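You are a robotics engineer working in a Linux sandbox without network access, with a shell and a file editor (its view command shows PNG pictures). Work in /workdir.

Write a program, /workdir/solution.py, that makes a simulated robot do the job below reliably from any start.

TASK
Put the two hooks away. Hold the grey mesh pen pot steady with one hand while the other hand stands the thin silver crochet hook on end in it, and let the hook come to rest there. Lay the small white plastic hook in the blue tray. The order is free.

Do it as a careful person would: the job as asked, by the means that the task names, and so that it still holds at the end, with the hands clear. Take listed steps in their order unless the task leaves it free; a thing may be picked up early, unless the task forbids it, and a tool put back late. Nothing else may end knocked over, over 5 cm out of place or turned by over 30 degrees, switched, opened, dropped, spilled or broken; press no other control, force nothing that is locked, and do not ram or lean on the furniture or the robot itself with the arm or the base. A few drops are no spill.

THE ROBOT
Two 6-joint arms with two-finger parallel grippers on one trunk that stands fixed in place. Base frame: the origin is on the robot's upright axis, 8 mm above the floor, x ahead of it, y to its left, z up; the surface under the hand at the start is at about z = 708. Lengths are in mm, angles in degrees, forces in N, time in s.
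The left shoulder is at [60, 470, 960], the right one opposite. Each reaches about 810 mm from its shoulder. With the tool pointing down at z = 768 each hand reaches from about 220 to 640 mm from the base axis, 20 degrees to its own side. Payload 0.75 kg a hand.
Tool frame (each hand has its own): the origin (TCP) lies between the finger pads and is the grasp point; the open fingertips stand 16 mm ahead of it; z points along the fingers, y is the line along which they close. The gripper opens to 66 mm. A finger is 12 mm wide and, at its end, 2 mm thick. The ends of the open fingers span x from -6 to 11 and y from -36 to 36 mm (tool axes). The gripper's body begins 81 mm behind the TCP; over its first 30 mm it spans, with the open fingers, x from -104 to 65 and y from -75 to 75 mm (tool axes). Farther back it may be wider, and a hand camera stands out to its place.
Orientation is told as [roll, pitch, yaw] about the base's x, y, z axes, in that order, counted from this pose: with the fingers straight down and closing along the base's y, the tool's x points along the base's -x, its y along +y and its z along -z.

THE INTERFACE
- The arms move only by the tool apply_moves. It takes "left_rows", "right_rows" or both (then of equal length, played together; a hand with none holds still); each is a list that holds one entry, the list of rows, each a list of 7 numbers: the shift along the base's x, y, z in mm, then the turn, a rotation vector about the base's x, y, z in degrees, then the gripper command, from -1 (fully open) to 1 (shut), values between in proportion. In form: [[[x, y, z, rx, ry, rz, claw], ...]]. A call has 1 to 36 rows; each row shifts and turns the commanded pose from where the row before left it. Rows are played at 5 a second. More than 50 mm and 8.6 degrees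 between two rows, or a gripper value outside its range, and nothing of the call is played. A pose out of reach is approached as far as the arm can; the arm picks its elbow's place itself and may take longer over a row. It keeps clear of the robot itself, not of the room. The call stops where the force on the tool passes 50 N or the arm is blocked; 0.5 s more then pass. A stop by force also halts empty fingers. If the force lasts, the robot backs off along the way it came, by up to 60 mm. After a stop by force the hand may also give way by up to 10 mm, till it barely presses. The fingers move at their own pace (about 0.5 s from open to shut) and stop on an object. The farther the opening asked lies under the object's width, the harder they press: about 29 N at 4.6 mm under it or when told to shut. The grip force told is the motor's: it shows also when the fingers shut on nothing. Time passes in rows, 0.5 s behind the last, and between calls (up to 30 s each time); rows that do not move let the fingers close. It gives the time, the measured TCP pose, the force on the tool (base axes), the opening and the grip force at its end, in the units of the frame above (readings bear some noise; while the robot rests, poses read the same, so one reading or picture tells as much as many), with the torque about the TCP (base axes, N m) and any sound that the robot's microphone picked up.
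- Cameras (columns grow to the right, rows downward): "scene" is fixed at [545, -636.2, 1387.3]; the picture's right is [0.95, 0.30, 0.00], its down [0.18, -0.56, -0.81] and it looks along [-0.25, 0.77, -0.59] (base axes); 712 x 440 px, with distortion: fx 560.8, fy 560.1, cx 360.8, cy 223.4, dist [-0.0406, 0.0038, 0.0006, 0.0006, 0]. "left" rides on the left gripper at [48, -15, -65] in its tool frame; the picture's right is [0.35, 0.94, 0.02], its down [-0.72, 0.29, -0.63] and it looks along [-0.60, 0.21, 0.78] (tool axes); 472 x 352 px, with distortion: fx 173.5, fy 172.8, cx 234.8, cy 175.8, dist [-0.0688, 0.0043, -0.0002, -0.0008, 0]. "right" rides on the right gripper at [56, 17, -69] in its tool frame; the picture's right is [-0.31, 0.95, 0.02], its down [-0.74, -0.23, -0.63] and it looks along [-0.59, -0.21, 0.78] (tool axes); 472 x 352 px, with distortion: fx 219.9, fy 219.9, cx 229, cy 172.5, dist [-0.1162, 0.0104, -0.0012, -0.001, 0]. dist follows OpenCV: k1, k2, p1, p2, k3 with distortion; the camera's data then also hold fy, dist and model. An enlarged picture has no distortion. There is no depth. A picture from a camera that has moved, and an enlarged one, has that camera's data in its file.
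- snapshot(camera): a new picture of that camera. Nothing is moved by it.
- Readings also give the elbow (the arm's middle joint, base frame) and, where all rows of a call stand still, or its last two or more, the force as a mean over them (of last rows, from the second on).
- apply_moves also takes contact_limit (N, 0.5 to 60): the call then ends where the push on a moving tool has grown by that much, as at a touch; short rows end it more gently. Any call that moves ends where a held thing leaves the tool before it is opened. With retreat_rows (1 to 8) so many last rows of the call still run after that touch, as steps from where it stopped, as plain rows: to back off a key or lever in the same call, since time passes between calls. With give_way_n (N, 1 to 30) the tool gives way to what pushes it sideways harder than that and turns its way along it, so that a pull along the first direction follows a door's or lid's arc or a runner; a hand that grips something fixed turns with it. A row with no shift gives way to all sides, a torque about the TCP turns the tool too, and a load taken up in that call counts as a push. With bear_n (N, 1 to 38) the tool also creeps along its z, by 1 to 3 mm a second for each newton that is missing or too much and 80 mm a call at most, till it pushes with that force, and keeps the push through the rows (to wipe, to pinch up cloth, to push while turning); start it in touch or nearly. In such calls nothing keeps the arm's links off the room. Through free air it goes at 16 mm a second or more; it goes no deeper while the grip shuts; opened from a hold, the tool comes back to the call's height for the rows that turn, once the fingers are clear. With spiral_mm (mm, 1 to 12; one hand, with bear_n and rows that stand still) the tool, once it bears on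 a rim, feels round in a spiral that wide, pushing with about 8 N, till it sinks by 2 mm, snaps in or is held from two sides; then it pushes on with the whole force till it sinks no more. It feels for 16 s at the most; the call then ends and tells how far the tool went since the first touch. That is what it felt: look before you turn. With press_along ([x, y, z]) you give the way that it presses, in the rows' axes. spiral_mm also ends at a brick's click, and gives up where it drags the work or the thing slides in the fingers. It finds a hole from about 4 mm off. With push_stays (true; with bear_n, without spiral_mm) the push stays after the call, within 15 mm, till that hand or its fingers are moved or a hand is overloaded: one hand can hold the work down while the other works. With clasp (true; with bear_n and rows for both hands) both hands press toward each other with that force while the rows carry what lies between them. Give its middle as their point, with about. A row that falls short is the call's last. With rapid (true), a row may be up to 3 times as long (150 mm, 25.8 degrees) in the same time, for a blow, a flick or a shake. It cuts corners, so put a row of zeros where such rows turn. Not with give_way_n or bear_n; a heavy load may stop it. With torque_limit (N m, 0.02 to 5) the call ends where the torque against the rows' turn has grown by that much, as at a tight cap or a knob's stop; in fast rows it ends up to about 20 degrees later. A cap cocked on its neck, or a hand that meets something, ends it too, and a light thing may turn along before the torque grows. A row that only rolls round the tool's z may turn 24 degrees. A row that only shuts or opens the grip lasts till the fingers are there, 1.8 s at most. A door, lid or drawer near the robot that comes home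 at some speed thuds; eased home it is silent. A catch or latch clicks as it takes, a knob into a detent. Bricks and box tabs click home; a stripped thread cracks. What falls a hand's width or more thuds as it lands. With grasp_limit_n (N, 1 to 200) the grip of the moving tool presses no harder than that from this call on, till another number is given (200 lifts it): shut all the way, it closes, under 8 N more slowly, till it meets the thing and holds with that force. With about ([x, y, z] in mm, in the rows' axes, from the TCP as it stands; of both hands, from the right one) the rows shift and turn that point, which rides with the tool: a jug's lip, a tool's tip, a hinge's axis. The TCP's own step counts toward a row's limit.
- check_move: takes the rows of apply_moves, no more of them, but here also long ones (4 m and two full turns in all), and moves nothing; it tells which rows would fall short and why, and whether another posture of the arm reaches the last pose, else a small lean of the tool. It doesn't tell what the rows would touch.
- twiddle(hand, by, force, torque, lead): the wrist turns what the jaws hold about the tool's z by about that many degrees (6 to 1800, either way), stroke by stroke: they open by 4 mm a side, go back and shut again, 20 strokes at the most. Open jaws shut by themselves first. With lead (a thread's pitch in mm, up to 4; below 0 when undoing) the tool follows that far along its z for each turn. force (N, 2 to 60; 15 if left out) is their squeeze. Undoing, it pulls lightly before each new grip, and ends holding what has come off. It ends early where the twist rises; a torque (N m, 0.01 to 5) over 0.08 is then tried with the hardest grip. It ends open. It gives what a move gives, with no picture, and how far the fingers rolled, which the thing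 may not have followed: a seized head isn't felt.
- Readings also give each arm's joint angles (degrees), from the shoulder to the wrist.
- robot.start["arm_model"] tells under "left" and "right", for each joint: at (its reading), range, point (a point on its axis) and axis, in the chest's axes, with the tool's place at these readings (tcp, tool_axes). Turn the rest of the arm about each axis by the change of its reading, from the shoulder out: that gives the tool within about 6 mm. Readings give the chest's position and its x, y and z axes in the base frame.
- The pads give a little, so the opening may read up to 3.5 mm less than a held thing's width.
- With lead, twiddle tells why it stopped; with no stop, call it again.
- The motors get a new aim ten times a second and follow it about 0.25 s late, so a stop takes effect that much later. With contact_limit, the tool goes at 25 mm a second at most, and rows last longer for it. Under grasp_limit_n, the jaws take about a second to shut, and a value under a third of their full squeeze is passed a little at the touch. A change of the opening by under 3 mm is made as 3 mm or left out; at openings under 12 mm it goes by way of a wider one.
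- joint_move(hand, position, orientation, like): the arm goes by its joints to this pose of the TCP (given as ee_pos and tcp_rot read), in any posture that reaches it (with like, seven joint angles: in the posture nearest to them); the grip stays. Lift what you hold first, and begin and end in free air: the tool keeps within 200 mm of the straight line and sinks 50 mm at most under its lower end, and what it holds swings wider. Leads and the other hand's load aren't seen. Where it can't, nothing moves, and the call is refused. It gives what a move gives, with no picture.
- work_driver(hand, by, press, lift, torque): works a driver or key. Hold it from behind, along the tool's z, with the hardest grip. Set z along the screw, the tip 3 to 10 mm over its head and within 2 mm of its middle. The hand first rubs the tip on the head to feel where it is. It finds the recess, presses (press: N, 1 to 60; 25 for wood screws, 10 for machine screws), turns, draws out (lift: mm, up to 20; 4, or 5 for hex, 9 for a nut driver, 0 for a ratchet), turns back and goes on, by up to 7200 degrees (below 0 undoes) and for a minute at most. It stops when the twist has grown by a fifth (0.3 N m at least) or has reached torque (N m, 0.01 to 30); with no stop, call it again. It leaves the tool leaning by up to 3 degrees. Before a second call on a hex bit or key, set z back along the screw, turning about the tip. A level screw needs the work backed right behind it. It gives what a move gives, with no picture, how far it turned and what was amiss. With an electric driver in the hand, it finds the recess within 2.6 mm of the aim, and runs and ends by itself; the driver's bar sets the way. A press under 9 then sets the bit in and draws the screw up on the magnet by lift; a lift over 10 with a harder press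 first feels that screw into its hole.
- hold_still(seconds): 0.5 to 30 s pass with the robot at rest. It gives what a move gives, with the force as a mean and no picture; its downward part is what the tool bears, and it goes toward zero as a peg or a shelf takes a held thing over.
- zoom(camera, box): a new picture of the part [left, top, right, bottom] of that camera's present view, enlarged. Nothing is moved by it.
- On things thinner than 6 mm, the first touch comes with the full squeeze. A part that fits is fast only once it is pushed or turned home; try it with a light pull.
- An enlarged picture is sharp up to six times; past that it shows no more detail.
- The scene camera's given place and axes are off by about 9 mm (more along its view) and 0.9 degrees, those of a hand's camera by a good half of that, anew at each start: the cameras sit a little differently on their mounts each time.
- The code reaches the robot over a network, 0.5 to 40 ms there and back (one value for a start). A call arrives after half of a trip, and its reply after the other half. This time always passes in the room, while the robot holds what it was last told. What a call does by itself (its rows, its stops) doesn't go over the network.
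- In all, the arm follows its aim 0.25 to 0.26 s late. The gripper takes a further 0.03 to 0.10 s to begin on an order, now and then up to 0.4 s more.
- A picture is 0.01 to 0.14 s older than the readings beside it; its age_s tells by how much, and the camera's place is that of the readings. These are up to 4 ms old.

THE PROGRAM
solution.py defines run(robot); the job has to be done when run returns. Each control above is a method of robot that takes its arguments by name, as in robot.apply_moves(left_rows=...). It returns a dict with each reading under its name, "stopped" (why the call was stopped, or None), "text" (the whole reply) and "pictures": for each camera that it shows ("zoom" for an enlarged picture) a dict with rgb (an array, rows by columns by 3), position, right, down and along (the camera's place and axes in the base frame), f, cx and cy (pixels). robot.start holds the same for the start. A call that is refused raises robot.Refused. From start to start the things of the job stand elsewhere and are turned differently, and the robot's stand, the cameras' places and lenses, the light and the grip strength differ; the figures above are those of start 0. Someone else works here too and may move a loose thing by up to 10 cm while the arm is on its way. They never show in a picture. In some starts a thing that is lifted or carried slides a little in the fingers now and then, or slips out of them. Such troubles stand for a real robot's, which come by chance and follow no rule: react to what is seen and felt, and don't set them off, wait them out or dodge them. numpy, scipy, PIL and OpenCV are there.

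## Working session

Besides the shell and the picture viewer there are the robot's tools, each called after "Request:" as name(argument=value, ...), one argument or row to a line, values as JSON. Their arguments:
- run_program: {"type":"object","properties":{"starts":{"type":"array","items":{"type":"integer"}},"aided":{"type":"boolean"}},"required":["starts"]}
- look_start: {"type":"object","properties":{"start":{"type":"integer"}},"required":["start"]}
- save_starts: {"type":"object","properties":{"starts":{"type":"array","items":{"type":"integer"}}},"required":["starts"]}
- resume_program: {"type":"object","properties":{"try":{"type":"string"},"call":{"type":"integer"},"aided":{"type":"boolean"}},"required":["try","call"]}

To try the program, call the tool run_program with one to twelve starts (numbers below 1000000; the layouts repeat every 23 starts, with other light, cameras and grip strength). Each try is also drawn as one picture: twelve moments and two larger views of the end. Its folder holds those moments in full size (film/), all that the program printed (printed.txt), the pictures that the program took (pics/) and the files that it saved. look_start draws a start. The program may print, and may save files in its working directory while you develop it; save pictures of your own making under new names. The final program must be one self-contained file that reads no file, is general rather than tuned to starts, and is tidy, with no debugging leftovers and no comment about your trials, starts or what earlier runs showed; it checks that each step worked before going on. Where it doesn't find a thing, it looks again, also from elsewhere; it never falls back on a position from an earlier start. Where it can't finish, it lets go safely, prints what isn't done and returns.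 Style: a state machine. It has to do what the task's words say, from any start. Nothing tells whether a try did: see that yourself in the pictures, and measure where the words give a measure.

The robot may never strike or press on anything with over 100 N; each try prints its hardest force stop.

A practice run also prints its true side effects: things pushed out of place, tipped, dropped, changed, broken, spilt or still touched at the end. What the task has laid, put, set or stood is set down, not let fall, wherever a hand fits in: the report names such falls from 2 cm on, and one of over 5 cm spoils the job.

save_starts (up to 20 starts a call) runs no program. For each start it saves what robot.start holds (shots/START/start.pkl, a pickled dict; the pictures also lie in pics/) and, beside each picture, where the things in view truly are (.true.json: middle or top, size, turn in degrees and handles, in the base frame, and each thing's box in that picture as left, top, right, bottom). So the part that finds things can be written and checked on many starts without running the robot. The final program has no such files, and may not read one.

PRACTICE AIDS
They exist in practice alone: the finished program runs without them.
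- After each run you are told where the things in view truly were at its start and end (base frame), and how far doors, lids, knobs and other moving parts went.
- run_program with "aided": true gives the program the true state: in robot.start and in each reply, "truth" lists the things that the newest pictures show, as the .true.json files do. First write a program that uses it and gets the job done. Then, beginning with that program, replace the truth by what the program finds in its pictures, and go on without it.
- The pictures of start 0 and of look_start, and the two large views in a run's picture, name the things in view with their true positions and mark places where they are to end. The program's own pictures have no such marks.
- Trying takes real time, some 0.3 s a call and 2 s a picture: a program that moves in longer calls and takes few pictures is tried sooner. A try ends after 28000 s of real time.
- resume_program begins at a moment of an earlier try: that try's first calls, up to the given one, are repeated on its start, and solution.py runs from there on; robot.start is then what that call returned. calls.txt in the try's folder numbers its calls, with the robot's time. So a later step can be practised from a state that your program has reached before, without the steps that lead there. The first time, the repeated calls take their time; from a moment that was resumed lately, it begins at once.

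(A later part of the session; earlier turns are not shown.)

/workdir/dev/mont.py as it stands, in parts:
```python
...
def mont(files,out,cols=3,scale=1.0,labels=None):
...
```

Request:
run_program(
  starts=[4008,4009,4010,4011,4012,4013,4014,4015,4016,4017],
)

```text
start 4008: the program ran to its end; ended at 336 s after 218 calls; force stops 0; side effects: none; picture: runs/052_start4008/film.png
truly, at the start (base frame, mm): pen pot middle [426.0, -48.0, 873.0], turned -71.0 degrees; crochet hook middle [330.0, 404.0, 824.0], turned -88.0 degrees; pot top [426.0, -48.0, 826.0], turned -71.0 degrees; white printed hook middle [312.0, 327.0, 838.0], turned 65.0 degrees; blue parts tray top [332.0, 168.0, 825.0], turned 33.0 degrees; plate cleaner bottle trigger middle [508.0, 522.0, 1015.0], turned to -0.0 degrees (shut 0.0, open 20.0); plate cleaner bottle middle [488.0, 495.0, 942.0], turned -127.0 degrees; blue parts tray middle [332.0, 168.0, 837.0], turned 123.0 degrees; teal glue applicator middle [564.0, 566.0, 857.0], turned 37.0 degrees; press cord middle [577.0, 22.0, 843.0]; press plug middle [568.0, 132.0, 867.0], turned 0.0 degrees; press handle middle [617.0, -162.0, 974.0], slid to -0.0 (shut 0.0, open 48.0); lid middle [643.0, 494.0, 863.0], turned -129.0 degrees; kitchen scale middle [580.0, 307.0, 831.0], turned -68.0 degrees; kitchen scale tare button middle [518.0, 217.0, 842.0], slid to -0.0 (shut 0.0, open 2.0); bed glue pot middle [643.0, 494.0, 844.0], turned -129.0 degrees
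truly, at the end (base frame, mm): pen pot middle [423.0, -51.0, 873.0], turned -65.0 degrees; crochet hook middle [430.0, -25.0, 888.0], turned -55.0 degrees; pot top [423.0, -51.0, 826.0], turned -65.0 degrees; white printed hook middle [334.0, 166.0, 842.0], turned 65.0 degrees; blue parts tray top [332.0, 168.0, 825.0], turned 33.0 degrees; blue parts tray middle [332.0, 168.0, 837.0], turned 123.0 degrees; blue mounting block middle [477.0, -296.0, 832.0], turned -22.0 degrees; plate cleaner bottle middle [488.0, 495.0, 942.0], turned -127.0 degrees; plate cleaner bottle trigger middle [508.0, 522.0, 1015.0], turned to -0.0 degrees (shut 0.0, open 20.0); dryer start key middle [550.0, -331.0, 867.0], slid to -0.0 (shut 0.0, open 2.0); kitchen scale tare button middle [518.0, 217.0, 842.0], slid to -0.0 (shut 0.0, open 2.0); kitchen scale middle [580.0, 307.0, 831.0], turned -68.0 degrees
truly, parts that move: plate cleaner bottle trigger turns from 0 (shut) to 20 (open) degrees: -0 at the start, -0 to -0 on the way, -0 at the end; press handle slides from 0 (shut) to 48 (open) mm: -0 at the start, -0 to -0 on the way, -0 at the end; kitchen scale tare button slides from 0 (shut) to 2 (open) mm: -0 at the start, -0 to -0 on the way, -0 at the end; press heater switch turns from -12 (shut) to 12 (open) degrees: -12 at the start, -12 to -12 on the way, -12 at the end; brass insert slides from 0 (shut) to 6 (open) mm: 0 at the start, 0 to 0 on the way, 0 at the end; dryer start key slides from 0 (shut) to 2 (open) mm: -0 at the start, -0 to -0 on the way, -0 at the end
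Setback in STAND_CROCHET_HOOK: the left arm stopped in row 9 (left hand): the held thing left the tool; the commanded pose is now the measured one.

start 4009: the program ran to its end; ended at 286 s after 198 calls; force stops 0; side effects: none; picture: runs/052_start4009/film.png
truly, at the start (base frame, mm): pen pot middle [459.0, -111.0, 870.0], turned -10.0 degrees; crochet hook middle [494.0, 269.0, 824.0], turned -2.0 degrees; pot top [459.0, -111.0, 825.0], turned -10.0 degrees; white printed hook middle [403.0, 166.0, 836.0], turned -56.0 degrees; blue parts tray top [486.0, 67.0, 824.0], turned 19.0 degrees; blue parts tray middle [486.0, 67.0, 836.0], turned 109.0 degrees; kitchen scale tare button middle [642.0, 177.0, 842.0], slid to -0.0 (shut 0.0, open 2.0); press heater switch middle [622.0, -171.0, 857.0], turned to -12.0 degrees (shut -12.0, open 12.0); press plug middle [670.0, 34.0, 866.0], turned -7.0 degrees
truly, at the end (base frame, mm): pen pot middle [459.0, -111.0, 870.0], turned -10.0 degrees; crochet hook middle [465.0, -86.0, 884.0], turned -43.0 degrees; pot top [459.0, -111.0, 825.0], turned -10.0 degrees; white printed hook middle [487.0, 67.0, 840.0], turned -85.0 degrees; blue parts tray top [487.0, 66.0, 824.0], turned 19.0 degrees; blue parts tray middle [487.0, 66.0, 836.0], turned 109.0 degrees
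truly, parts that move: kitchen scale tare button slides from 0 (shut) to 2 (open) mm: -0 at the start, -0 to -0 on the way, -0 at the end; press heater switch turns from -12 (shut) to 12 (open) degrees: -12 at the start, -12 to -12 on the way, -12 at the end; press handle slides from 0 (shut) to 48 (open) mm: -0 at the start, -0 to -0 on the way, -0 at the end; dryer heat dial turns from 0 (shut) to 90 (open) degrees: 0 at the start, 0 to 0 on the way, 0 at the end; plate cleaner bottle trigger turns from 0 (shut) to 20 (open) degrees: -0 at the start, -0 to -0 on the way, -0 at the end
Setback in PICK_WHITE_HOOK: the white hook is no longer under the hand.

start 4010: the program ran to its end; ended at 257 s after 170 calls; force stops 0; side effects: none; picture: runs/052_start4010/film.png
truly, at the start (base frame, mm): pen pot middle [381.0, -21.0, 748.0], turned -178.0 degrees; crochet hook middle [284.0, 408.0, 707.0], turned 137.0 degrees; pot top [381.0, -21.0, 708.0], turned -178.0 degrees; white printed hook middle [350.0, 293.0, 718.0], turned 174.0 degrees; blue parts tray top [379.0, 173.0, 708.0], turned 17.0 degrees; plate cleaner bottle trigger middle [508.0, 523.0, 872.0], turned to -0.0 degrees (shut 0.0, open 20.0); plate cleaner bottle middle [480.0, 519.0, 809.0], turned -173.0 degrees; blue parts tray middle [379.0, 173.0, 718.0], turned 107.0 degrees; press heater switch middle [492.0, -16.0, 736.0], turned to -12.0 degrees (shut -12.0, open 12.0); press handle middle [554.0, -91.0, 837.0], slid to -0.0 (shut 0.0, open 41.0); press cord middle [521.0, 69.0, 723.0]; press plug middle [515.0, 164.0, 744.0], turned -1.0 degrees; kitchen scale tare button middle [478.0, 285.0, 723.0], slid to -0.0 (shut 0.0, open 2.0); insert press middle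 [545.0, -72.0, 804.0], turned -1.0 degrees; lid middle [582.0, 471.0, 742.0], turned -91.0 degrees; kitchen scale middle [558.0, 335.0, 713.0], turned -91.0 degrees
truly, at the end (base frame, mm): pen pot middle [382.0, -19.0, 748.0], turned -180.0 degrees; crochet hook middle [395.0, -2.0, 760.0], turned -42.0 degrees; pot top [382.0, -19.0, 708.0], turned -180.0 degrees; white printed hook middle [381.0, 171.0, 722.0], turned 174.0 degrees; blue parts tray top [380.0, 173.0, 708.0], turned 17.0 degrees; blue parts tray middle [380.0, 173.0, 718.0], turned 107.0 degrees; kitchen scale tare button middle [478.0, 285.0, 723.0], slid to -0.0 (shut 0.0, open 2.0); plate cleaner bottle middle [480.0, 519.0, 809.0], turned -173.0 degrees; plate cleaner bottle trigger middle [508.0, 523.0, 872.0], turned to -0.0 degrees (shut 0.0, open 20.0); blue mounting block middle [484.0, -183.0, 714.0], turned -1.0 degrees; press plug middle [515.0, 164.0, 744.0], turned -1.0 degrees; spool dryer middle [573.0, -304.0, 740.0], turned -1.0 degrees; model dial middle [570.0, -482.0, 763.0], turned to 0.0 degrees (shut 0.0, open 90.0); dryer lid middle [599.0, -299.0, 779.0], turned to -0.0 degrees (shut 0.0, open 100.0); kitchen scale middle [558.0, 335.0, 713.0], turned -91.0 degrees
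truly, parts that move: plate cleaner bottle trigger turns from 0 (shut) to 20 (open) degrees: -0 at the start, -0 to -0 on the way, -0 at the end; press heater switch turns from -12 (shut) to 12 (open) degrees: -12 at the start, -12 to -12 on the way, -12 at the end; press handle slides from 0 (shut) to 41 (open) mm: -0 at the start, -0 to -0 on the way, -0 at the end; kitchen scale tare button slides from 0 (shut) to 2 (open) mm: -0 at the start, -0 to -0 on the way, -0 at the end; brass insert slides from 0 (shut) to 5 (open) mm: 0 at the start, 0 to 0 on the way, 0 at the end; dryer start key slides from 0 (shut) to 1 (open) mm: -0 at the start, -0 to -0 on the way, -0 at the end; dryer heat dial turns from 0 (shut) to 90 (open) degrees: 0 at the start, 0 to 0 on the way, 0 at the end; model dial turns from 0 (shut) to 90 (open) degrees: 0 at the start, 0 to 0 on the way, 0 at the end

start 4011: the program ran to its end; ended at 268 s after 173 calls; force stops 0; side effects: none; picture: runs/052_start4011/film.png
truly, at the start (base frame, mm): pen pot middle [427.0, -145.0, 838.0], turned -172.0 degrees; crochet hook middle [387.0, 429.0, 794.0], turned -132.0 degrees; pot top [427.0, -145.0, 795.0], turned -172.0 degrees; white printed hook middle [332.0, 279.0, 806.0], turned 138.0 degrees; blue parts tray top [333.0, 72.0, 794.0], turned -78.0 degrees; blue parts tray middle [333.0, 72.0, 805.0], turned 12.0 degrees; press heater switch middle [564.0, -93.0, 826.0], turned to -12.0 degrees (shut -12.0, open 12.0); press handle middle [636.0, -177.0, 940.0], slid to -0.0 (shut 0.0, open 47.0); press cord middle [596.0, 4.0, 812.0]; press plug middle [586.0, 111.0, 835.0], turned 0.0 degrees; blue mounting block middle [507.0, -267.0, 801.0], turned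 23.0 degrees; insert press middle [625.0, -156.0, 904.0], turned 0.0 degrees; kitchen scale tare button middle [528.0, 235.0, 811.0], slid to -0.0 (shut 0.0, open 2.0); dryer plug middle [681.0, 112.0, 835.0], turned 0.0 degrees; plate cleaner bottle trigger middle [562.0, 504.0, 980.0], turned to -0.0 degrees (shut 0.0, open 20.0); plate cleaner bottle middle [538.0, 483.0, 909.0], turned -139.0 degrees
truly, at the end (base frame, mm): pen pot middle [426.0, -144.0, 838.0], turned -172.0 degrees; crochet hook middle [426.0, -120.0, 852.0], turned -36.0 degrees; pot top [426.0, -144.0, 795.0], turned -172.0 degrees; white printed hook middle [334.0, 69.0, 809.0], turned 138.0 degrees; blue parts tray top [333.0, 71.0, 794.0], turned -78.0 degrees; blue parts tray middle [333.0, 71.0, 805.0], turned 12.0 degrees; plate cleaner bottle middle [538.0, 483.0, 909.0], turned -139.0 degrees; blue mounting block middle [507.0, -267.0, 801.0], turned 23.0 degrees; kitchen scale tare button middle [528.0, 235.0, 811.0], slid to -0.0 (shut 0.0, open 2.0); plate cleaner bottle trigger middle [562.0, 504.0, 980.0], turned to -0.0 degrees (shut 0.0, open 20.0)
truly, parts that move: press heater switch turns from -12 (shut) to 12 (open) degrees: -12 at the start, -12 to -12 on the way, -12 at the end; press handle slides from 0 (shut) to 47 (open) mm: -0 at the start, -0 to -0 on the way, -0 at the end; kitchen scale tare button slides from 0 (shut) to 2 (open) mm: -0 at the start, -0 to -0 on the way, -0 at the end; plate cleaner bottle trigger turns from 0 (shut) to 20 (open) degrees: -0 at the start, -0 to -0 on the way, -0 at the end; dryer start key slides from 0 (shut) to 2 (open) mm: -0 at the start, -0 to -0 on the way, -0 at the end; dryer heat dial turns from 0 (shut) to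 90 (open) degrees: 0 at the start, 0 to 0 on the way, 0 at the end

start 4012: the program ran to its end; ended at 262 s after 170 calls; force stops 0; side effects: none; picture: runs/052_start4012/film.png
truly, at the start (base frame, mm): pen pot middle [357.0, -121.0, 850.0], turned 108.0 degrees; crochet hook middle [499.0, 369.0, 805.0], turned -137.0 degrees; pot top [357.0, -121.0, 806.0], turned 108.0 degrees; white printed hook middle [424.0, 240.0, 817.0], turned -19.0 degrees; blue parts tray top [454.0, 97.0, 805.0], turned 27.0 degrees; blue parts tray middle [454.0, 97.0, 816.0], turned 117.0 degrees; kitchen scale tare button middle [600.0, 223.0, 822.0], slid to -0.0 (shut 0.0, open 2.0); press plug middle [659.0, 57.0, 846.0], turned -6.0 degrees; press heater switch middle [614.0, -144.0, 838.0], turned to -12.0 degrees (shut -12.0, open 12.0); plate cleaner bottle middle [640.0, 459.0, 920.0], turned -157.0 degrees; plate cleaner bottle trigger middle [670.0, 472.0, 992.0], turned to -0.0 degrees (shut 0.0, open 20.0); kitchen scale middle [705.0, 246.0, 812.0], turned -110.0 degrees; press cord middle [656.0, -51.0, 823.0]; blue mounting block middle [533.0, -325.0, 813.0], turned 28.0 degrees; press handle middle [675.0, -235.0, 952.0], slid to -0.0 (shut 0.0, open 47.0)
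truly, at the end (base frame, mm): pen pot middle [359.0, -121.0, 850.0], turned 110.0 degrees; crochet hook middle [344.0, -142.0, 864.0], turned 53.0 degrees; pot top [359.0, -121.0, 806.0], turned 110.0 degrees; white printed hook middle [453.0, 94.0, 821.0], turned -20.0 degrees; blue parts tray top [454.0, 97.0, 805.0], turned 27.0 degrees; blue mounting block middle [533.0, -325.0, 813.0], turned 28.0 degrees; blue parts tray middle [454.0, 97.0, 816.0], turned 117.0 degrees; dryer start key middle [592.0, -392.0, 846.0], slid to -0.0 (shut 0.0, open 2.0)
truly, parts that move: kitchen scale tare button slides from 0 (shut) to 2 (open) mm: -0 at the start, -0 to -0 on the way, -0 at the end; press heater switch turns from -12 (shut) to 12 (open) degrees: -12 at the start, -12 to -12 on the way, -12 at the end; plate cleaner bottle trigger turns from 0 (shut) to 20 (open) degrees: -0 at the start, -0 to -0 on the way, -0 at the end; press handle slides from 0 (shut) to 47 (open) mm: -0 at the start, -0 to -0 on the way, -0 at the end; dryer start key slides from 0 (shut) to 2 (open) mm: -0 at the start, -0 to -0 on the way, -0 at the end; brass insert slides from 0 (shut) to 5 (open) mm: 0 at the start, 0 to 0 on the way, 0 at the end

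start 4013: the program ran to its end; ended at 366 s after 240 calls; force stops 0; side effects: none; picture: runs/052_start4013/film.png
truly, at the start (base frame, mm): pen pot middle [501.0, 23.0, 833.0], turned -105.0 degrees; crochet hook middle [520.0, 278.0, 787.0], turned -150.0 degrees; pot top [501.0, 23.0, 789.0], turned -105.0 degrees; white printed hook middle [405.0, 188.0, 799.0], turned -31.0 degrees; blue parts tray top [525.0, 125.0, 788.0], turned -97.0 degrees; blue parts tray middle [525.0, 125.0, 798.0], turned -7.0 degrees; press heater switch middle [615.0, -111.0, 819.0], turned to -12.0 degrees (shut -12.0, open 12.0)
truly, at the end (base frame, mm): pen pot middle [505.0, 19.0, 833.0], turned -107.0 degrees; crochet hook middle [524.0, 35.0, 848.0], turned 168.0 degrees; pot top [505.0, 19.0, 789.0], turned -107.0 degrees; white printed hook middle [525.0, 125.0, 803.0], turned -32.0 degrees; blue parts tray top [526.0, 120.0, 788.0], turned -97.0 degrees; dryer start key middle [598.0, -354.0, 828.0], slid to -0.0 (shut 0.0, open 2.0); dryer heat dial middle [586.0, -486.0, 838.0], turned to 0.0 degrees (shut 0.0, open 90.0); blue mounting block middle [591.0, -294.0, 795.0], turned -5.0 degrees; blue parts tray middle [526.0, 120.0, 798.0], turned -7.0 degrees
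truly, parts that move: press heater switch turns from -12 (shut) to 12 (open) degrees: -12 at the start, -12 to -12 on the way, -12 at the end; press handle slides from 0 (shut) to 46 (open) mm: -0 at the start, -0 to -0 on the way, -0 at the end; dryer start key slides from 0 (shut) to 2 (open) mm: -0 at the start, -0 to -0 on the way, -0 at the end; dryer lid turns from 0 (shut) to 100 (open) degrees: -0 at the start, -0 to -0 on the way, -0 at the end; dryer heat dial turns from 0 (shut) to 90 (open) degrees: 0 at the start, 0 to 0 on the way, 0 at the end; brass insert slides from 0 (shut) to 5 (open) mm: 0 at the start, 0 to 0 on the way, 0 at the end; plate cleaner bottle trigger turns from 0 (shut) to 20 (open) degrees: -0 at the start, -0 to -0 on the way, -0 at the end; kitchen scale tare button slides from 0 (shut) to 2 (open) mm: -0 at the start, -0 to -0 on the way, -0 at the end
Setback in PICK_WHITE_HOOK: the white hook is not in the fingers.
Setback in PICK_WHITE_HOOK: the white hook is not in the fingers.
Setback in PICK_WHITE_HOOK: the white hook is not in the fingers.

start 4014: the program ran to its end; ended at 261 s after 167 calls; force stops 0; side effects: none; picture: runs/052_start4014/film.png
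truly, at the start (base frame, mm): pen pot middle [271.0, -46.0, 781.0], turned 92.0 degrees; crochet hook middle [316.0, 422.0, 733.0], turned 169.0 degrees; pot top [271.0, -46.0, 734.0], turned 92.0 degrees; white printed hook middle [228.0, 166.0, 746.0], turned -62.0 degrees; blue parts tray top [367.0, 265.0, 733.0], turned -97.0 degrees; plate cleaner bottle trigger middle [483.0, 483.0, 905.0], turned to -0.0 degrees (shut 0.0, open 20.0); plate cleaner bottle middle [454.0, 490.0, 839.0], turned 166.0 degrees; press heater switch middle [464.0, -47.0, 763.0], turned to -12.0 degrees (shut -12.0, open 12.0); press handle middle [522.0, -130.0, 869.0], slid to -0.0 (shut 0.0, open 43.0); press cord middle [501.0, 40.0, 750.0]; press plug middle [501.0, 140.0, 771.0], turned -5.0 degrees; blue parts tray middle [367.0, 265.0, 744.0], turned -7.0 degrees; insert press middle [514.0, -109.0, 835.0], turned -5.0 degrees; lid middle [597.0, 465.0, 767.0], turned -118.0 degrees; kitchen scale tare button middle [472.0, 269.0, 749.0], slid to -0.0 (shut 0.0, open 2.0); bed glue pot middle [597.0, 465.0, 750.0], turned -118.0 degrees
truly, at the end (base frame, mm): pen pot middle [271.0, -46.0, 781.0], turned 91.0 degrees; crochet hook middle [271.0, -19.0, 795.0], turned -57.0 degrees; pot top [271.0, -46.0, 735.0], turned 91.0 degrees; white printed hook middle [370.0, 265.0, 750.0], turned -47.0 degrees; blue parts tray top [367.0, 264.0, 733.0], turned -97.0 degrees; blue parts tray middle [367.0, 264.0, 744.0], turned -7.0 degrees; plate cleaner bottle trigger middle [483.0, 483.0, 905.0], turned to -0.0 degrees (shut 0.0, open 20.0); plate cleaner bottle middle [454.0, 490.0, 839.0], turned 166.0 degrees; blue mounting block middle [442.0, -220.0, 740.0], turned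 -5.0 degrees; kitchen scale tare button middle [472.0, 269.0, 749.0], slid to -0.0 (shut 0.0, open 2.0); spool dryer middle [526.0, -354.0, 767.0], turned -5.0 degrees; light strip switch middle [488.0, -523.0, 785.0], turned to 12.0 degrees (shut -12.0, open 12.0); dryer lid middle [553.0, -351.0, 808.0], turned to -0.0 degrees (shut 0.0, open 100.0); heat key middle [484.0, -548.0, 782.0], slid to -0.0 (shut 0.0, open 1.0); press handle middle [522.0, -130.0, 869.0], slid to -0.0 (shut 0.0, open 43.0); model dial middle [508.0, -541.0, 791.0], turned to 0.0 degrees (shut 0.0, open 90.0)
truly, parts that move: plate cleaner bottle trigger turns from 0 (shut) to 20 (open) degrees: -0 at the start, -0 to -0 on the way, -0 at the end; press heater switch turns from -12 (shut) to 12 (open) degrees: -12 at the start, -12 to -12 on the way, -12 at the end; press handle slides from 0 (shut) to 43 (open) mm: -0 at the start, -0 to -0 on the way, -0 at the end; kitchen scale tare button slides from 0 (shut) to 2 (open) mm: -0 at the start, -0 to -0 on the way, -0 at the end; dryer heat dial turns from 0 (shut) to 90 (open) degrees: 0 at the start, 0 to 0 on the way, 0 at the end; dryer lid turns from 0 (shut) to 100 (open) degrees: -0 at the start, -0 to -0 on the way, -0 at the end; light strip switch turns from -12 (shut) to 12 (open) degrees: 12 at the start, 12 to 12 on the way, 12 at the end; heat key slides from 0 (shut) to 1 (open) mm: -0 at the start, -0 to -0 on the way, -0 at the end

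start 4015: the program ran to its end; ended at 309 s after 190 calls; force stops 0; side effects: none; picture: runs/052_start4015/film.png
truly, at the start (base frame, mm): pen pot middle [474.0, -14.0, 862.0], turned 85.0 degrees; crochet hook middle [350.0, 365.0, 811.0], turned 139.0 degrees; pot top [474.0, -14.0, 813.0], turned 85.0 degrees; white printed hook middle [266.0, 182.0, 825.0], turned -23.0 degrees; blue parts tray top [417.0, 186.0, 811.0], turned 168.0 degrees; blue parts tray middle [417.0, 186.0, 822.0], turned -102.0 degrees; kitchen scale tare button middle [535.0, 265.0, 828.0], slid to -0.0 (shut 0.0, open 2.0); plate cleaner bottle middle [520.0, 532.0, 927.0], turned -117.0 degrees; plate cleaner bottle trigger middle [535.0, 561.0, 999.0], turned to -0.0 degrees (shut 0.0, open 20.0); press plug middle [581.0, 149.0, 853.0], turned 4.0 degrees; kitchen scale middle [618.0, 333.0, 818.0], turned -83.0 degrees; heat key middle [680.0, -594.0, 865.0], slid to -0.0 (shut 0.0, open 2.0); light strip switch middle [679.0, -567.0, 867.0], turned to 12.0 degrees (shut -12.0, open 12.0); home key middle [682.0, -620.0, 865.0], slid to -0.0 (shut 0.0, open 2.0); stop key middle [684.0, -647.0, 865.0], slid to -0.0 (shut 0.0, open 2.0); print key middle [686.0, -674.0, 865.0], slid to -0.0 (shut 0.0, open 2.0)
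truly, at the end (base frame, mm): pen pot middle [475.0, -17.0, 862.0], turned 84.0 degrees; crochet hook middle [494.0, 4.0, 876.0], turned -50.0 degrees; pot top [475.0, -17.0, 813.0], turned 84.0 degrees; white printed hook middle [419.0, 184.0, 829.0], turned -23.0 degrees; blue parts tray top [417.0, 186.0, 811.0], turned 168.0 degrees; blue parts tray middle [417.0, 186.0, 822.0], turned -102.0 degrees; kitchen scale tare button middle [535.0, 265.0, 828.0], slid to -0.0 (shut 0.0, open 2.0); plate cleaner bottle middle [520.0, 532.0, 927.0], turned -117.0 degrees; dryer start key middle [595.0, -308.0, 853.0], slid to -0.0 (shut 0.0, open 2.0); plate cleaner bottle trigger middle [535.0, 561.0, 999.0], turned to -0.0 degrees (shut 0.0, open 20.0); blue mounting block middle [578.0, -249.0, 819.0], turned 4.0 degrees; dryer heat dial middle [605.0, -445.0, 863.0], turned to 0.0 degrees (shut 0.0, open 90.0)
truly, parts that move: kitchen scale tare button slides from 0 (shut) to 2 (open) mm: -0 at the start, -0 to -0 on the way, -0 at the end; plate cleaner bottle trigger turns from 0 (shut) to 20 (open) degrees: -0 at the start, -0 to -0 on the way, -0 at the end; heat key slides from 0 (shut) to 2 (open) mm: -0 at the start, -0 to -0 on the way, -0 at the end; light strip switch turns from -12 (shut) to 12 (open) degrees: 12 at the start, 12 to 12 on the way, 12 at the end; home key slides from 0 (shut) to 2 (open) mm: -0 at the start, -0 to -0 on the way, -0 at the end; stop key slides from 0 (shut) to 2 (open) mm: -0 at the start, -0 to -0 on the way, -0 at the end; print key slides from 0 (shut) to 2 (open) mm: -0 at the start, -0 to -0 on the way, -0 at the end; press heater switch turns from -12 (shut) to 12 (open) degrees: -12 at the start, -12 to -12 on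 the way, -12 at the end

start 4016: the program ran to its end; ended at 535 s after 402 calls; force stops 0; side effects: none; picture: runs/052_start4016/film.png
truly, at the start (base frame, mm): pen pot middle [462.0, -26.0, 856.0], turned 111.0 degrees; crochet hook middle [432.0, 442.0, 808.0], turned -107.0 degrees; pot top [462.0, -26.0, 809.0], turned 111.0 degrees; white printed hook middle [342.0, 319.0, 821.0], turned -178.0 degrees; blue parts tray top [520.0, 177.0, 808.0], turned 20.0 degrees; plate cleaner bottle trigger middle [583.0, 501.0, 994.0], turned to -0.0 degrees (shut 0.0, open 20.0); blue parts tray middle [520.0, 177.0, 820.0], turned 110.0 degrees; plate cleaner bottle middle [554.0, 516.0, 923.0], turned 152.0 degrees; press heater switch middle [647.0, -35.0, 841.0], turned to -12.0 degrees (shut -12.0, open 12.0); kitchen scale tare button middle [591.0, 298.0, 825.0], slid to -0.0 (shut 0.0, open 2.0); press cord middle [670.0, 64.0, 826.0]; press handle middle [725.0, -112.0, 955.0], slid to -0.0 (shut 0.0, open 47.0); press plug middle [651.0, 171.0, 849.0], turned 5.0 degrees; insert press middle [713.0, -92.0, 918.0], turned 5.0 degrees; blue mounting block middle [657.0, -224.0, 816.0], turned 5.0 degrees; kitchen scale middle [679.0, 359.0, 815.0], turned -88.0 degrees
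truly, at the end (base frame, mm): pen pot middle [460.0, -25.0, 856.0], turned 111.0 degrees; crochet hook middle [432.0, -27.0, 871.0], turned 7.0 degrees; pot top [460.0, -25.0, 809.0], turned 111.0 degrees; white printed hook middle [523.0, 175.0, 825.0], turned -145.0 degrees; blue parts tray top [522.0, 176.0, 808.0], turned 20.0 degrees; plate cleaner bottle middle [554.0, 516.0, 923.0], turned 152.0 degrees; plate cleaner bottle trigger middle [583.0, 501.0, 994.0], turned to -0.0 degrees (shut 0.0, open 20.0); blue parts tray middle [522.0, 176.0, 820.0], turned 110.0 degrees; kitchen scale tare button middle [591.0, 298.0, 825.0], slid to -0.0 (shut 0.0, open 2.0)
truly, parts that move: plate cleaner bottle trigger turns from 0 (shut) to 20 (open) degrees: -0 at the start, -0 to -0 on the way, -0 at the end; press heater switch turns from -12 (shut) to 12 (open) degrees: -12 at the start, -12 to -12 on the way, -12 at the end; kitchen scale tare button slides from 0 (shut) to 2 (open) mm: -0 at the start, -0 to -0 on the way, -0 at the end; press handle slides from 0 (shut) to 47 (open) mm: -0 at the start, -0 to -0 on the way, -0 at the end; brass insert slides from 0 (shut) to 5 (open) mm: 0 at the start, 0 to 0 on the way, 0 at the end; dryer start key slides from 0 (shut) to 2 (open) mm: -0 at the start, -0 to -0 on the way, -0 at the end
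Setback in PICK_WHITE_HOOK: the white hook is no longer under the hand.
Setback in SURVEY: the crochet hook is not seen in the pot.
Setback in HOLD_POT: the crochet hook is not where it was seen.

start 4017: the program ran to its end; ended at 252 s after 161 calls; force stops 0; side effects: none; picture: runs/052_start4017/film.png
truly, at the start (base frame, mm): pen pot middle [396.0, 74.0, 777.0], turned 70.0 degrees; crochet hook middle [324.0, 347.0, 731.0], turned -81.0 degrees; pot top [396.0, 74.0, 733.0], turned 70.0 degrees; white printed hook middle [321.0, 238.0, 744.0], turned -17.0 degrees; blue parts tray top [423.0, 244.0, 733.0], turned -101.0 degrees; plate cleaner bottle trigger middle [484.0, 589.0, 904.0], turned to -0.0 degrees (shut 0.0, open 20.0); plate cleaner bottle middle [454.0, 587.0, 838.0], turned -178.0 degrees; kitchen scale tare button middle [485.0, 365.0, 747.0], slid to -0.0 (shut 0.0, open 2.0); press handle middle [590.0, -29.0, 867.0], slid to -0.0 (shut 0.0, open 43.0); press heater switch middle [522.0, 47.0, 762.0], turned to -12.0 degrees (shut -12.0, open 12.0); blue mounting block middle [466.0, -129.0, 739.0], turned -2.0 degrees; blue parts tray middle [423.0, 244.0, 743.0], turned -11.0 degrees; lid middle [594.0, 570.0, 763.0], turned -73.0 degrees; kitchen scale middle [575.0, 406.0, 738.0], turned -98.0 degrees; dryer start key middle [533.0, -183.0, 770.0], slid to -0.0 (shut 0.0, open 1.0); insert press middle [579.0, -9.0, 833.0], turned 2.0 degrees
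truly, at the end (base frame, mm): pen pot middle [395.0, 76.0, 777.0], turned 72.0 degrees; crochet hook middle [420.0, 84.0, 793.0], turned 159.0 degrees; pot top [395.0, 76.0, 733.0], turned 72.0 degrees; white printed hook middle [425.0, 243.0, 749.0], turned -16.0 degrees; blue parts tray top [423.0, 244.0, 733.0], turned -101.0 degrees; blue parts tray middle [423.0, 244.0, 743.0], turned -11.0 degrees; kitchen scale tare button middle [485.0, 365.0, 747.0], slid to -0.0 (shut 0.0, open 2.0); plate cleaner bottle middle [454.0, 587.0, 838.0], turned -178.0 degrees; dryer heat dial middle [537.0, -309.0, 779.0], turned to 0.0 degrees (shut 0.0, open 90.0); press plug middle [538.0, 237.0, 770.0], turned 2.0 degrees; blue mounting block middle [466.0, -129.0, 739.0], turned -2.0 degrees; dryer start key middle [533.0, -183.0, 770.0], slid to -0.0 (shut 0.0, open 1.0); kitchen scale middle [575.0, 406.0, 738.0], turned -98.0 degrees; light strip switch middle [599.0, -423.0, 783.0], turned to 12.0 degrees (shut -12.0, open 12.0)
truly, parts that move: plate cleaner bottle trigger turns from 0 (shut) to 20 (open) degrees: -0 at the start, -0 to -0 on the way, -0 at the end; kitchen scale tare button slides from 0 (shut) to 2 (open) mm: -0 at the start, -0 to -0 on the way, -0 at the end; press handle slides from 0 (shut) to 43 (open) mm: -0 at the start, -0 to -0 on the way, -0 at the end; press heater switch turns from -12 (shut) to 12 (open) degrees: -12 at the start, -12 to -12 on the way, -12 at the end; dryer start key slides from 0 (shut) to 1 (open) mm: -0 at the start, -0 to -0 on the way, -0 at the end; dryer heat dial turns from 0 (shut) to 90 (open) degrees: 0 at the start, 0 to 0 on the way, 0 at the end; brass insert slides from 0 (shut) to 5 (open) mm: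 0 at the start, 0 to 0 on the way, 0 at the end; dryer lid turns from 0 (shut) to 100 (open) degrees: -0 at the start, -0 to -0 on the way, -0 at the end
```

```bash
cd /workdir/dev && python3 ends.py 052; cat ends.py; ls ../runs/052_start4016; sed -n 140,402p ../runs/052_start4016/calls.txt | cut -c1-110 | awk 'NR%1==0' | head -120
```

```text
from util import *
ims=[];labs=[]
for d in sorted(glob.glob(f'/workdir/runs/{sys.argv[1]}_*')):
    fs=sorted(glob.glob(d+'/pics/*.png')); ims.append(cv2.resize(cv2.imread(fs[-1]),(472,352))); labs.append(d.split('start')[1])
    sc=[f for f in fs[-4:] if cv2.imread(f).shape[1]>600]; ims.append(cv2.resize(cv2.imread(fs[-2]),(472,352))); labs.append('')
mont(ims,'/workdir/tmp/a.png',6,0.5,labs)
calls.txt
film
film.png
pics
printed.txt
solution.py
140 219.6 s apply_moves
141 220.3 s apply_moves
142 221.1 s apply_moves
143 221.8 s apply_moves
144 222.6 s apply_moves
145 223.5 s apply_moves
146 224.2 s apply_moves
147 225.3 s apply_moves
148 226.9 s apply_moves
149 235.1 s apply_moves
150 235.8 s apply_moves
151 236.5 s apply_moves
152 240.4 s apply_moves
153 241.3 s apply_moves
154 242.0 s apply_moves
155 242.8 s apply_moves
156 243.5 s apply_moves
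157 244.2 s apply_moves
158 245.0 s apply_moves
159 245.7 s apply_moves
160 246.4 s apply_moves
161 248.2 s apply_moves
162 249.3 s apply_moves
163 250.5 s apply_moves
164 252.0 s hold_still
165 254.3 s apply_moves
166 257.9 s hold_still
167 263.7 s apply_moves
168 264.8 s apply_moves
169 265.9 s apply_moves
170 266.9 s apply_moves
171 268.0 s apply_moves
172 269.8 s apply_moves
173 276.2 s apply_moves
174 277.3 s apply_moves
175 277.4 s zoom
176 277.4 s zoom
177 277.5 s zoom
178 281.9 s apply_moves
179 282.6 s apply_moves
180 282.6 s zoom
181 288.5 s apply_moves
182 289.2 s apply_moves
183 289.2 s zoom
184 293.6 s apply_moves
185 294.5 s apply_moves
186 294.6 s zoom
187 294.6 s zoom
188 294.7 s zoom
189 295.2 s zoom
190 295.5 s snapshot
191 295.5 s zoom
192 295.6 s zoom
193 295.6 s zoom
194 295.7 s zoom
195 295.7 s zoom
196 304.2 s zoom
197 307.4 s apply_moves
198 308.1 s apply_moves
199 308.2 s zoom
200 308.4 s snapshot
201 308.4 s zoom
202 308.5 s zoom
203 308.5 s zoom
204 308.6 s zoom
205 308.6 s zoom
206 308.7 s zoom
207 308.7 s zoom
208 308.8 s zoom
209 308.8 s zoom
210 308.8 s zoom
211 308.9 s zoom
212 308.9 s zoom
213 309.0 s zoom
214 309.0 s zoom
215 318.9 s zoom
216 319.1 s zoom
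217 319.4 s zoom
218 322.5 s apply_moves
219 327.9 s apply_moves
220 328.7 s apply_moves
221 328.7 s zoom
222 328.8 s snapshot
223 328.8 s zoom
224 328.8 s zoom
225 328.9 s zoom
226 328.9 s zoom
227 333.5 s zoom
228 333.7 s zoom
229 333.9 s zoom
230 339.5 s apply_moves
231 343.5 s apply_moves
232 344.2 s apply_moves
233 344.2 s zoom
234 344.4 s zoom
235 344.6 s snapshot
236 344.7 s zoom
237 344.7 s zoom
238 344.8 s zoom
239 344.8 s zoom
240 344.8 s zoom
241 344.9 s zoom
242 344.9 s zoom
243 345.0 s zoom
244 351.8 s zoom
245 356.0 s apply_moves
246 359.2 s apply_moves
247 359.9 s apply_moves
248 359.9 s zoom
249 360.1 s zoom
250 360.4 s snapshot
251 360.4 s zoom
252 360.4 s zoom
253 360.5 s zoom
254 360.6 s zoom
255 360.6 s zoom
256 360.6 s zoom
257 360.7 s zoom
258 360.7 s zoom
259 360.8 s zoom
```

View /workdir/tmp/a.png

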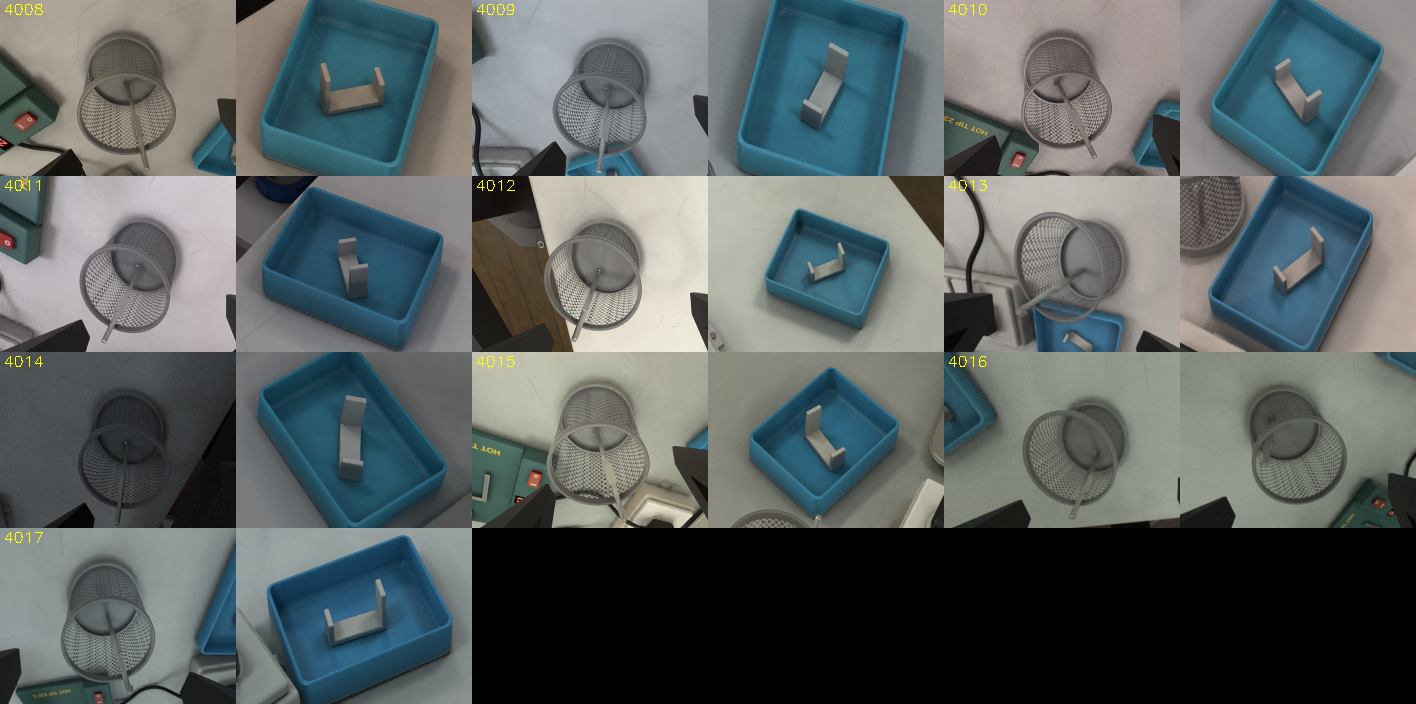

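View /workdir/runs/052_start4016/film.png

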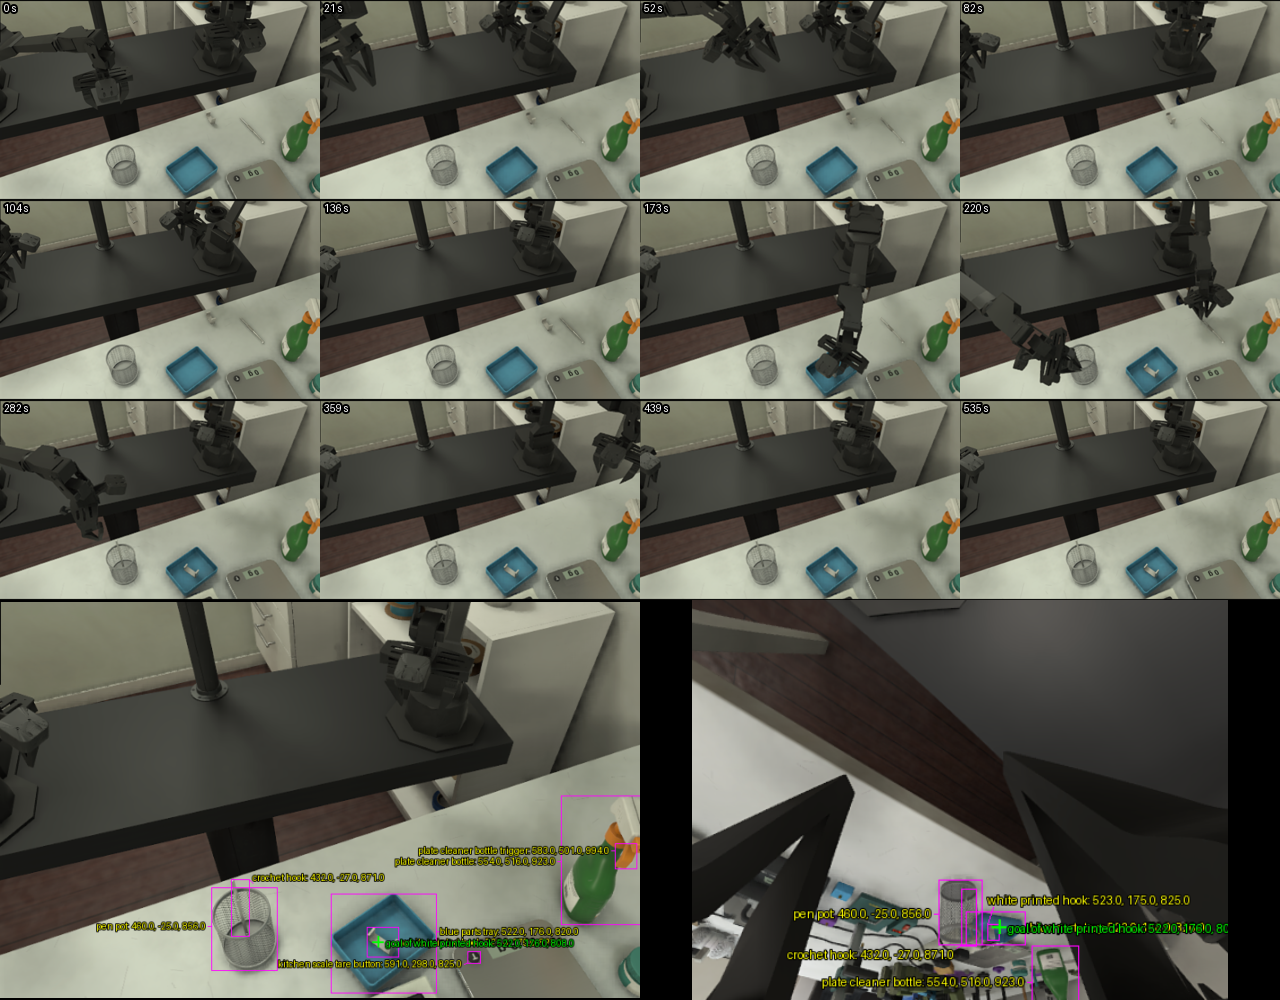

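```bash
cd /workdir/dev && cat util.py | head -60; ls; cat src/25_edges.py | sed -n '/def roughness/,/^$/p'; python3 - <<'EOF'
from util import *
d='/workdir/runs/052_start4016/pics/'
fs=[d+f'{k}_zoom.png' for k in (180,183,186)]
allf=sorted(glob.glob(d+'*.png'))
print([f.split('/')[-1] for f in allf[-100:]])
fs+=allf[-3:]
mont([cv2.resize(cv2.imread(f),(472,352)) for f in fs],'/workdir/tmp/a.png',3,1.0,[f.split('/')[-1] for f in fs])
EOF
```

```text
import sys,json,pickle,glob,time,os
sys.path.insert(0,'/workdir/dev')
from core import *
from mont import mont
np.set_printoptions(precision=1,suppress=True,linewidth=200)
def shot(s):
    d=pickle.load(open(f'/workdir/shots/{s}/start.pkl','rb')); T=[]
    for c in ['scene','left','right']: T+=json.load(open(f'/workdir/shots/{s}/pics/000_{c}.true.json'))['things']
    d['truth']=T; return d
def thing(r,n,key='centre'):
    for t in r.get('truth') or []:
        if t['name']==n and key in t: return t
def bgr(v): return np.clip(v.rgb[...,::-1],0,255).astype(np.uint8).copy()
def load(d):
    return pickle.load(open(d+'/log.pkl','rb'))
def view_of(d,log,i,cal=None):
    n,k,r=log[i]; c=list(r['pictures'])[0]
    f=[f for f in sorted(glob.glob(d+'/pics/*.png')) if '/000_' not in f][sum(len(e[2].get('pictures',{})) for e in log[1:i])]; assert f.endswith(c+'.png'),f
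    v=View(k['camera'],dict(r['pictures'][c],rgb=cv2.imread(f)[...,::-1]))
    return cal.place(v) if cal else v
def start_of(d,log):
    r=log[0][2]
    return dict(r,pictures={c:dict(p,rgb=cv2.imread(f'{d}/pics/000_{c}.png')[...,::-1]) for c,p in r['pictures'].items()})
RUNS=['007_start6','008_start12','008_start14','008_start17','009_start0','009_start18']+['010_start%d'%s for s in(3,4,7,10,11,16)]
class Run:
    def __init__(s,name):
        s.name=name; s.d='/workdir/runs/'+name; s.n=int(name.split('start')[1]); s.log,s.notes=load(s.d); s.start=start_of(s.d,s.log)
        s.cal=Calibration(s.start); s.truth={'truth':[t for e in s.log for t in e[2].get('truth') or []]+shot(s.n%23)['truth']}
        for i,t,k in s.notes:
            if t=='calib':
                if len(k['errors'])==36: s.cal.residuals(np.r_[k['errors'],k['tray']])
                elif os.path.exists(s.d+'/cal.npy'): s.cal.residuals(np.load(s.d+'/cal.npy'))
                else:
                    c=s.cal; c.errors[:30]=k['errors']; c.tray=Tray(k['tray'])
                    for v in s.views('cal')+[c.place(View(x,s.start['pictures'][x])) for x in SHOULDER]:
                        t,o=spot_tray(v,c.tray,90)
                        if t is not None: c.sightings.append((v,o))
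                    c.add(*c.sightings.pop()); np.save(s.d+'/cal.npy',np.r_[c.errors,c.tray.values])
    def views(s,tag,cam=None): return [view_of(s.d,s.log,i,s.cal) for i,t,k in s.notes if t==tag and cam in(None,s.log[i][1]['camera'])]
    def pano(s):
        k=[k for i,t,k in s.notes if t=='pano'][0]; v=View('scene',dict(k,rgb=cv2.imread(s.d+'/pano.png')[...,::-1]/0.85))
        v.as_told=View('scene',s.start['pictures']['scene']).as_told; return s.cal.place(v)
    def thing(s,n,key='centre'): return thing(s.truth,n,key)
def crop(im,c,r,out):
    return cv2.warpAffine(im,np.array([[out/2/r,0,out/2-c[0]*out/2/r],[0,out/2/r,out/2-c[1]*out/2/r]]),(out,out),flags=cv2.INTER_CUBIC)
KINDS={'pen pot':Pot,'crochet hook':CrochetHook,'white printed hook':WhiteHook}
def true_thing(r,n):
    t=r.thing(n); H=r.thing('pen pot')['size'][2]
    return KINDS[n].resting(np.array([*t['centre'][:2],t['foot_top_z'][0]]),turn('z',(t['yaw']+120*(n=='crochet hook'))*DEG),H)
def draw(v,ths,rad,out=260):
    c=v.project(ths[0].centre); R=rad*v.pixels_per_mm(ths[0].centre); im=crop(bgr(v),c,R,out)
    for th,col in zip(ths,[(0,0,255),(0,255,0),(255,0,0)]):
        for p in (v.project(th.placed(th.local_outline(v)[0]))-c)*out/2/R+out/2: cv2.circle(im,tuple(np.round(p*8).astype(int)),8,col,-1,cv2.LINE_AA,3)
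    return im
KN={'Pot':Pot,'CrochetHook':CrochetHook,'WhiteHook':WhiteHook}
def mk(d):
    t=KN[d['kind']](d['centre'],d['axes'],d['size']); t.score=d['score']; return t
class Try:
    def __init__(s,name):
        s.d=name if '/' in name else '/workdir/runs/'+name; s.n=int(name.split('start')[1]); s.log,s.notes=load(s.d); s.start=start_of(s.d,s.log)
build.py
cal1.py
collect.py
core.py
devlog.py
e1.py
e2.py
e3.py
e4.py
e5.py
e6.py
e7.py
e8.py
ed.py
ends.py
fake.py
faults.py
faults2.py
final_031.py
final_044.py
kin.py
lag.py
lint.py
maps.py
mont.py
o.sh
odd.py
ov.py
pics.py
probe.py
probe2.py
probe3.py
probe4.py
probe5.py
probe6.py
probe7.py
q.sh
r.sh
replay.py
see.py
showlog.py
sides.py
src
src_035
src_044
summ.py
t1.py
t10.py
t11.py
t12.py
t13.py
t14.py
t15.py
t15b.py
t16.py
t17.py
t18.py
t19.py
t2.py
t20.py
t21.py
t22.py
t23.py
t24.py
t25.py
t26.py
t27.py
t28.py
t29.py
t3.py
t30.py
t31.py
t32.py
t33.py
t34.py
t35.py
t36.py
t37.py
t38.py
t39.py
t4.py
t40.py
t41.py
t42.py
t43.py
t44.py
t45.py
t46.py
t47.py
t5.py
t6.py
t7.py
t8.py
t9.py
tags.py
trace.py
util.py
x1.py
x2.py
def roughness(view, points, directions):
    """How much the light varies round these points, along these directions."""
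    slope, first, second = slopes(blur(view.light(), 1.0)), [0, 0, 1, 1], [0, 1, 0, 1]
    sigma = 0.6 * view.pixels_per_mm(points.reshape(-1, 3).mean(0))
    uv = view.project(points)
    way = np.float32(unit(view.project(points + directions) - uv))
    squares = sample(blur(slope[..., first] * slope[..., second], sigma), uv)
    return np.abs((squares * way[..., first] * way[..., second]).sum(-1)) ** 0.5

['303_zoom.png', '304_left.png', '305_zoom.png', '306_zoom.png', '307_zoom.png', '308_zoom.png', '309_zoom.png', '310_zoom.png', '311_zoom.png', '312_zoom.png', '313_zoom.png', '317_zoom.png', '321_zoom.png', '325_zoom.png', '326_zoom.png', '328_zoom.png', '329_zoom.png', '330_zoom.png', '331_zoom.png', '332_scene.png', '333_zoom.png', '334_zoom.png', '335_zoom.png', '336_zoom.png', '337_zoom.png', '338_zoom.png', '341_zoom.png', '342_left.png', '343_zoom.png', '344_zoom.png', '345_zoom.png', '346_zoom.png', '347_zoom.png', '348_zoom.png', '349_zoom.png', '354_zoom.png', '355_left.png', '356_zoom.png', '357_zoom.png', '358_zoom.png', '359_zoom.png', '360_zoom.png', '361_zoom.png', '362_zoom.png', '363_zoom.png', '364_zoom.png', '365_zoom.png', '366_zoom.png', '367_zoom.png', '368_zoom.png', '369_zoom.png', '374_zoom.png', '375_right.png', '376_zoom.png', '377_zoom.png', '378_zoom.png', '379_zoom.png', '380_zoom.png', '381_zoom.png', '382_zoom.png', '383_zoom.png', '384_zoom.png', '385_zoom.png', '386_zoom.png', '387_zoom.png', '388_zoom.png', '389_zoom.png', '390_zoom.png', '391_zoom.png', '395_zoom.png', '396_zoom.png', '397_left.png', '398_zoom.png', '399_zoom.png', '400_zoom.png', '401_zoom.png', '402_zoom.png', '403_zoom.png', '404_zoom.png', '405_zoom.png', '406_zoom.png', '408_zoom.png', '409_zoom.png', '413_zoom.png', '414_zoom.png', '415_left.png', '416_zoom.png',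 '417_zoom.png', '418_zoom.png', '419_zoom.png', '420_zoom.png', '421_zoom.png', '422_zoom.png', '423_zoom.png', '424_zoom.png', '425_zoom.png', '426_zoom.png', '430_zoom.png', '434_zoom.png', '438_zoom.png'][ WARN:0@0.230] global loadsave.cpp:275 findDecoder imread_('/workdir/runs/052_start4016/pics/180_zoom.png'): can't open/read file: check file path/integrity
Traceback (most recent call last):
  File "<stdin>", line 7, in <module>
cv2.error: OpenCV(4.12.0) /io/opencv/modules/imgproc/src/resize.cpp:4208: error: (-215:Assertion failed) !ssize.empty() in function 'resize'
```

View /workdir/tmp/a.png

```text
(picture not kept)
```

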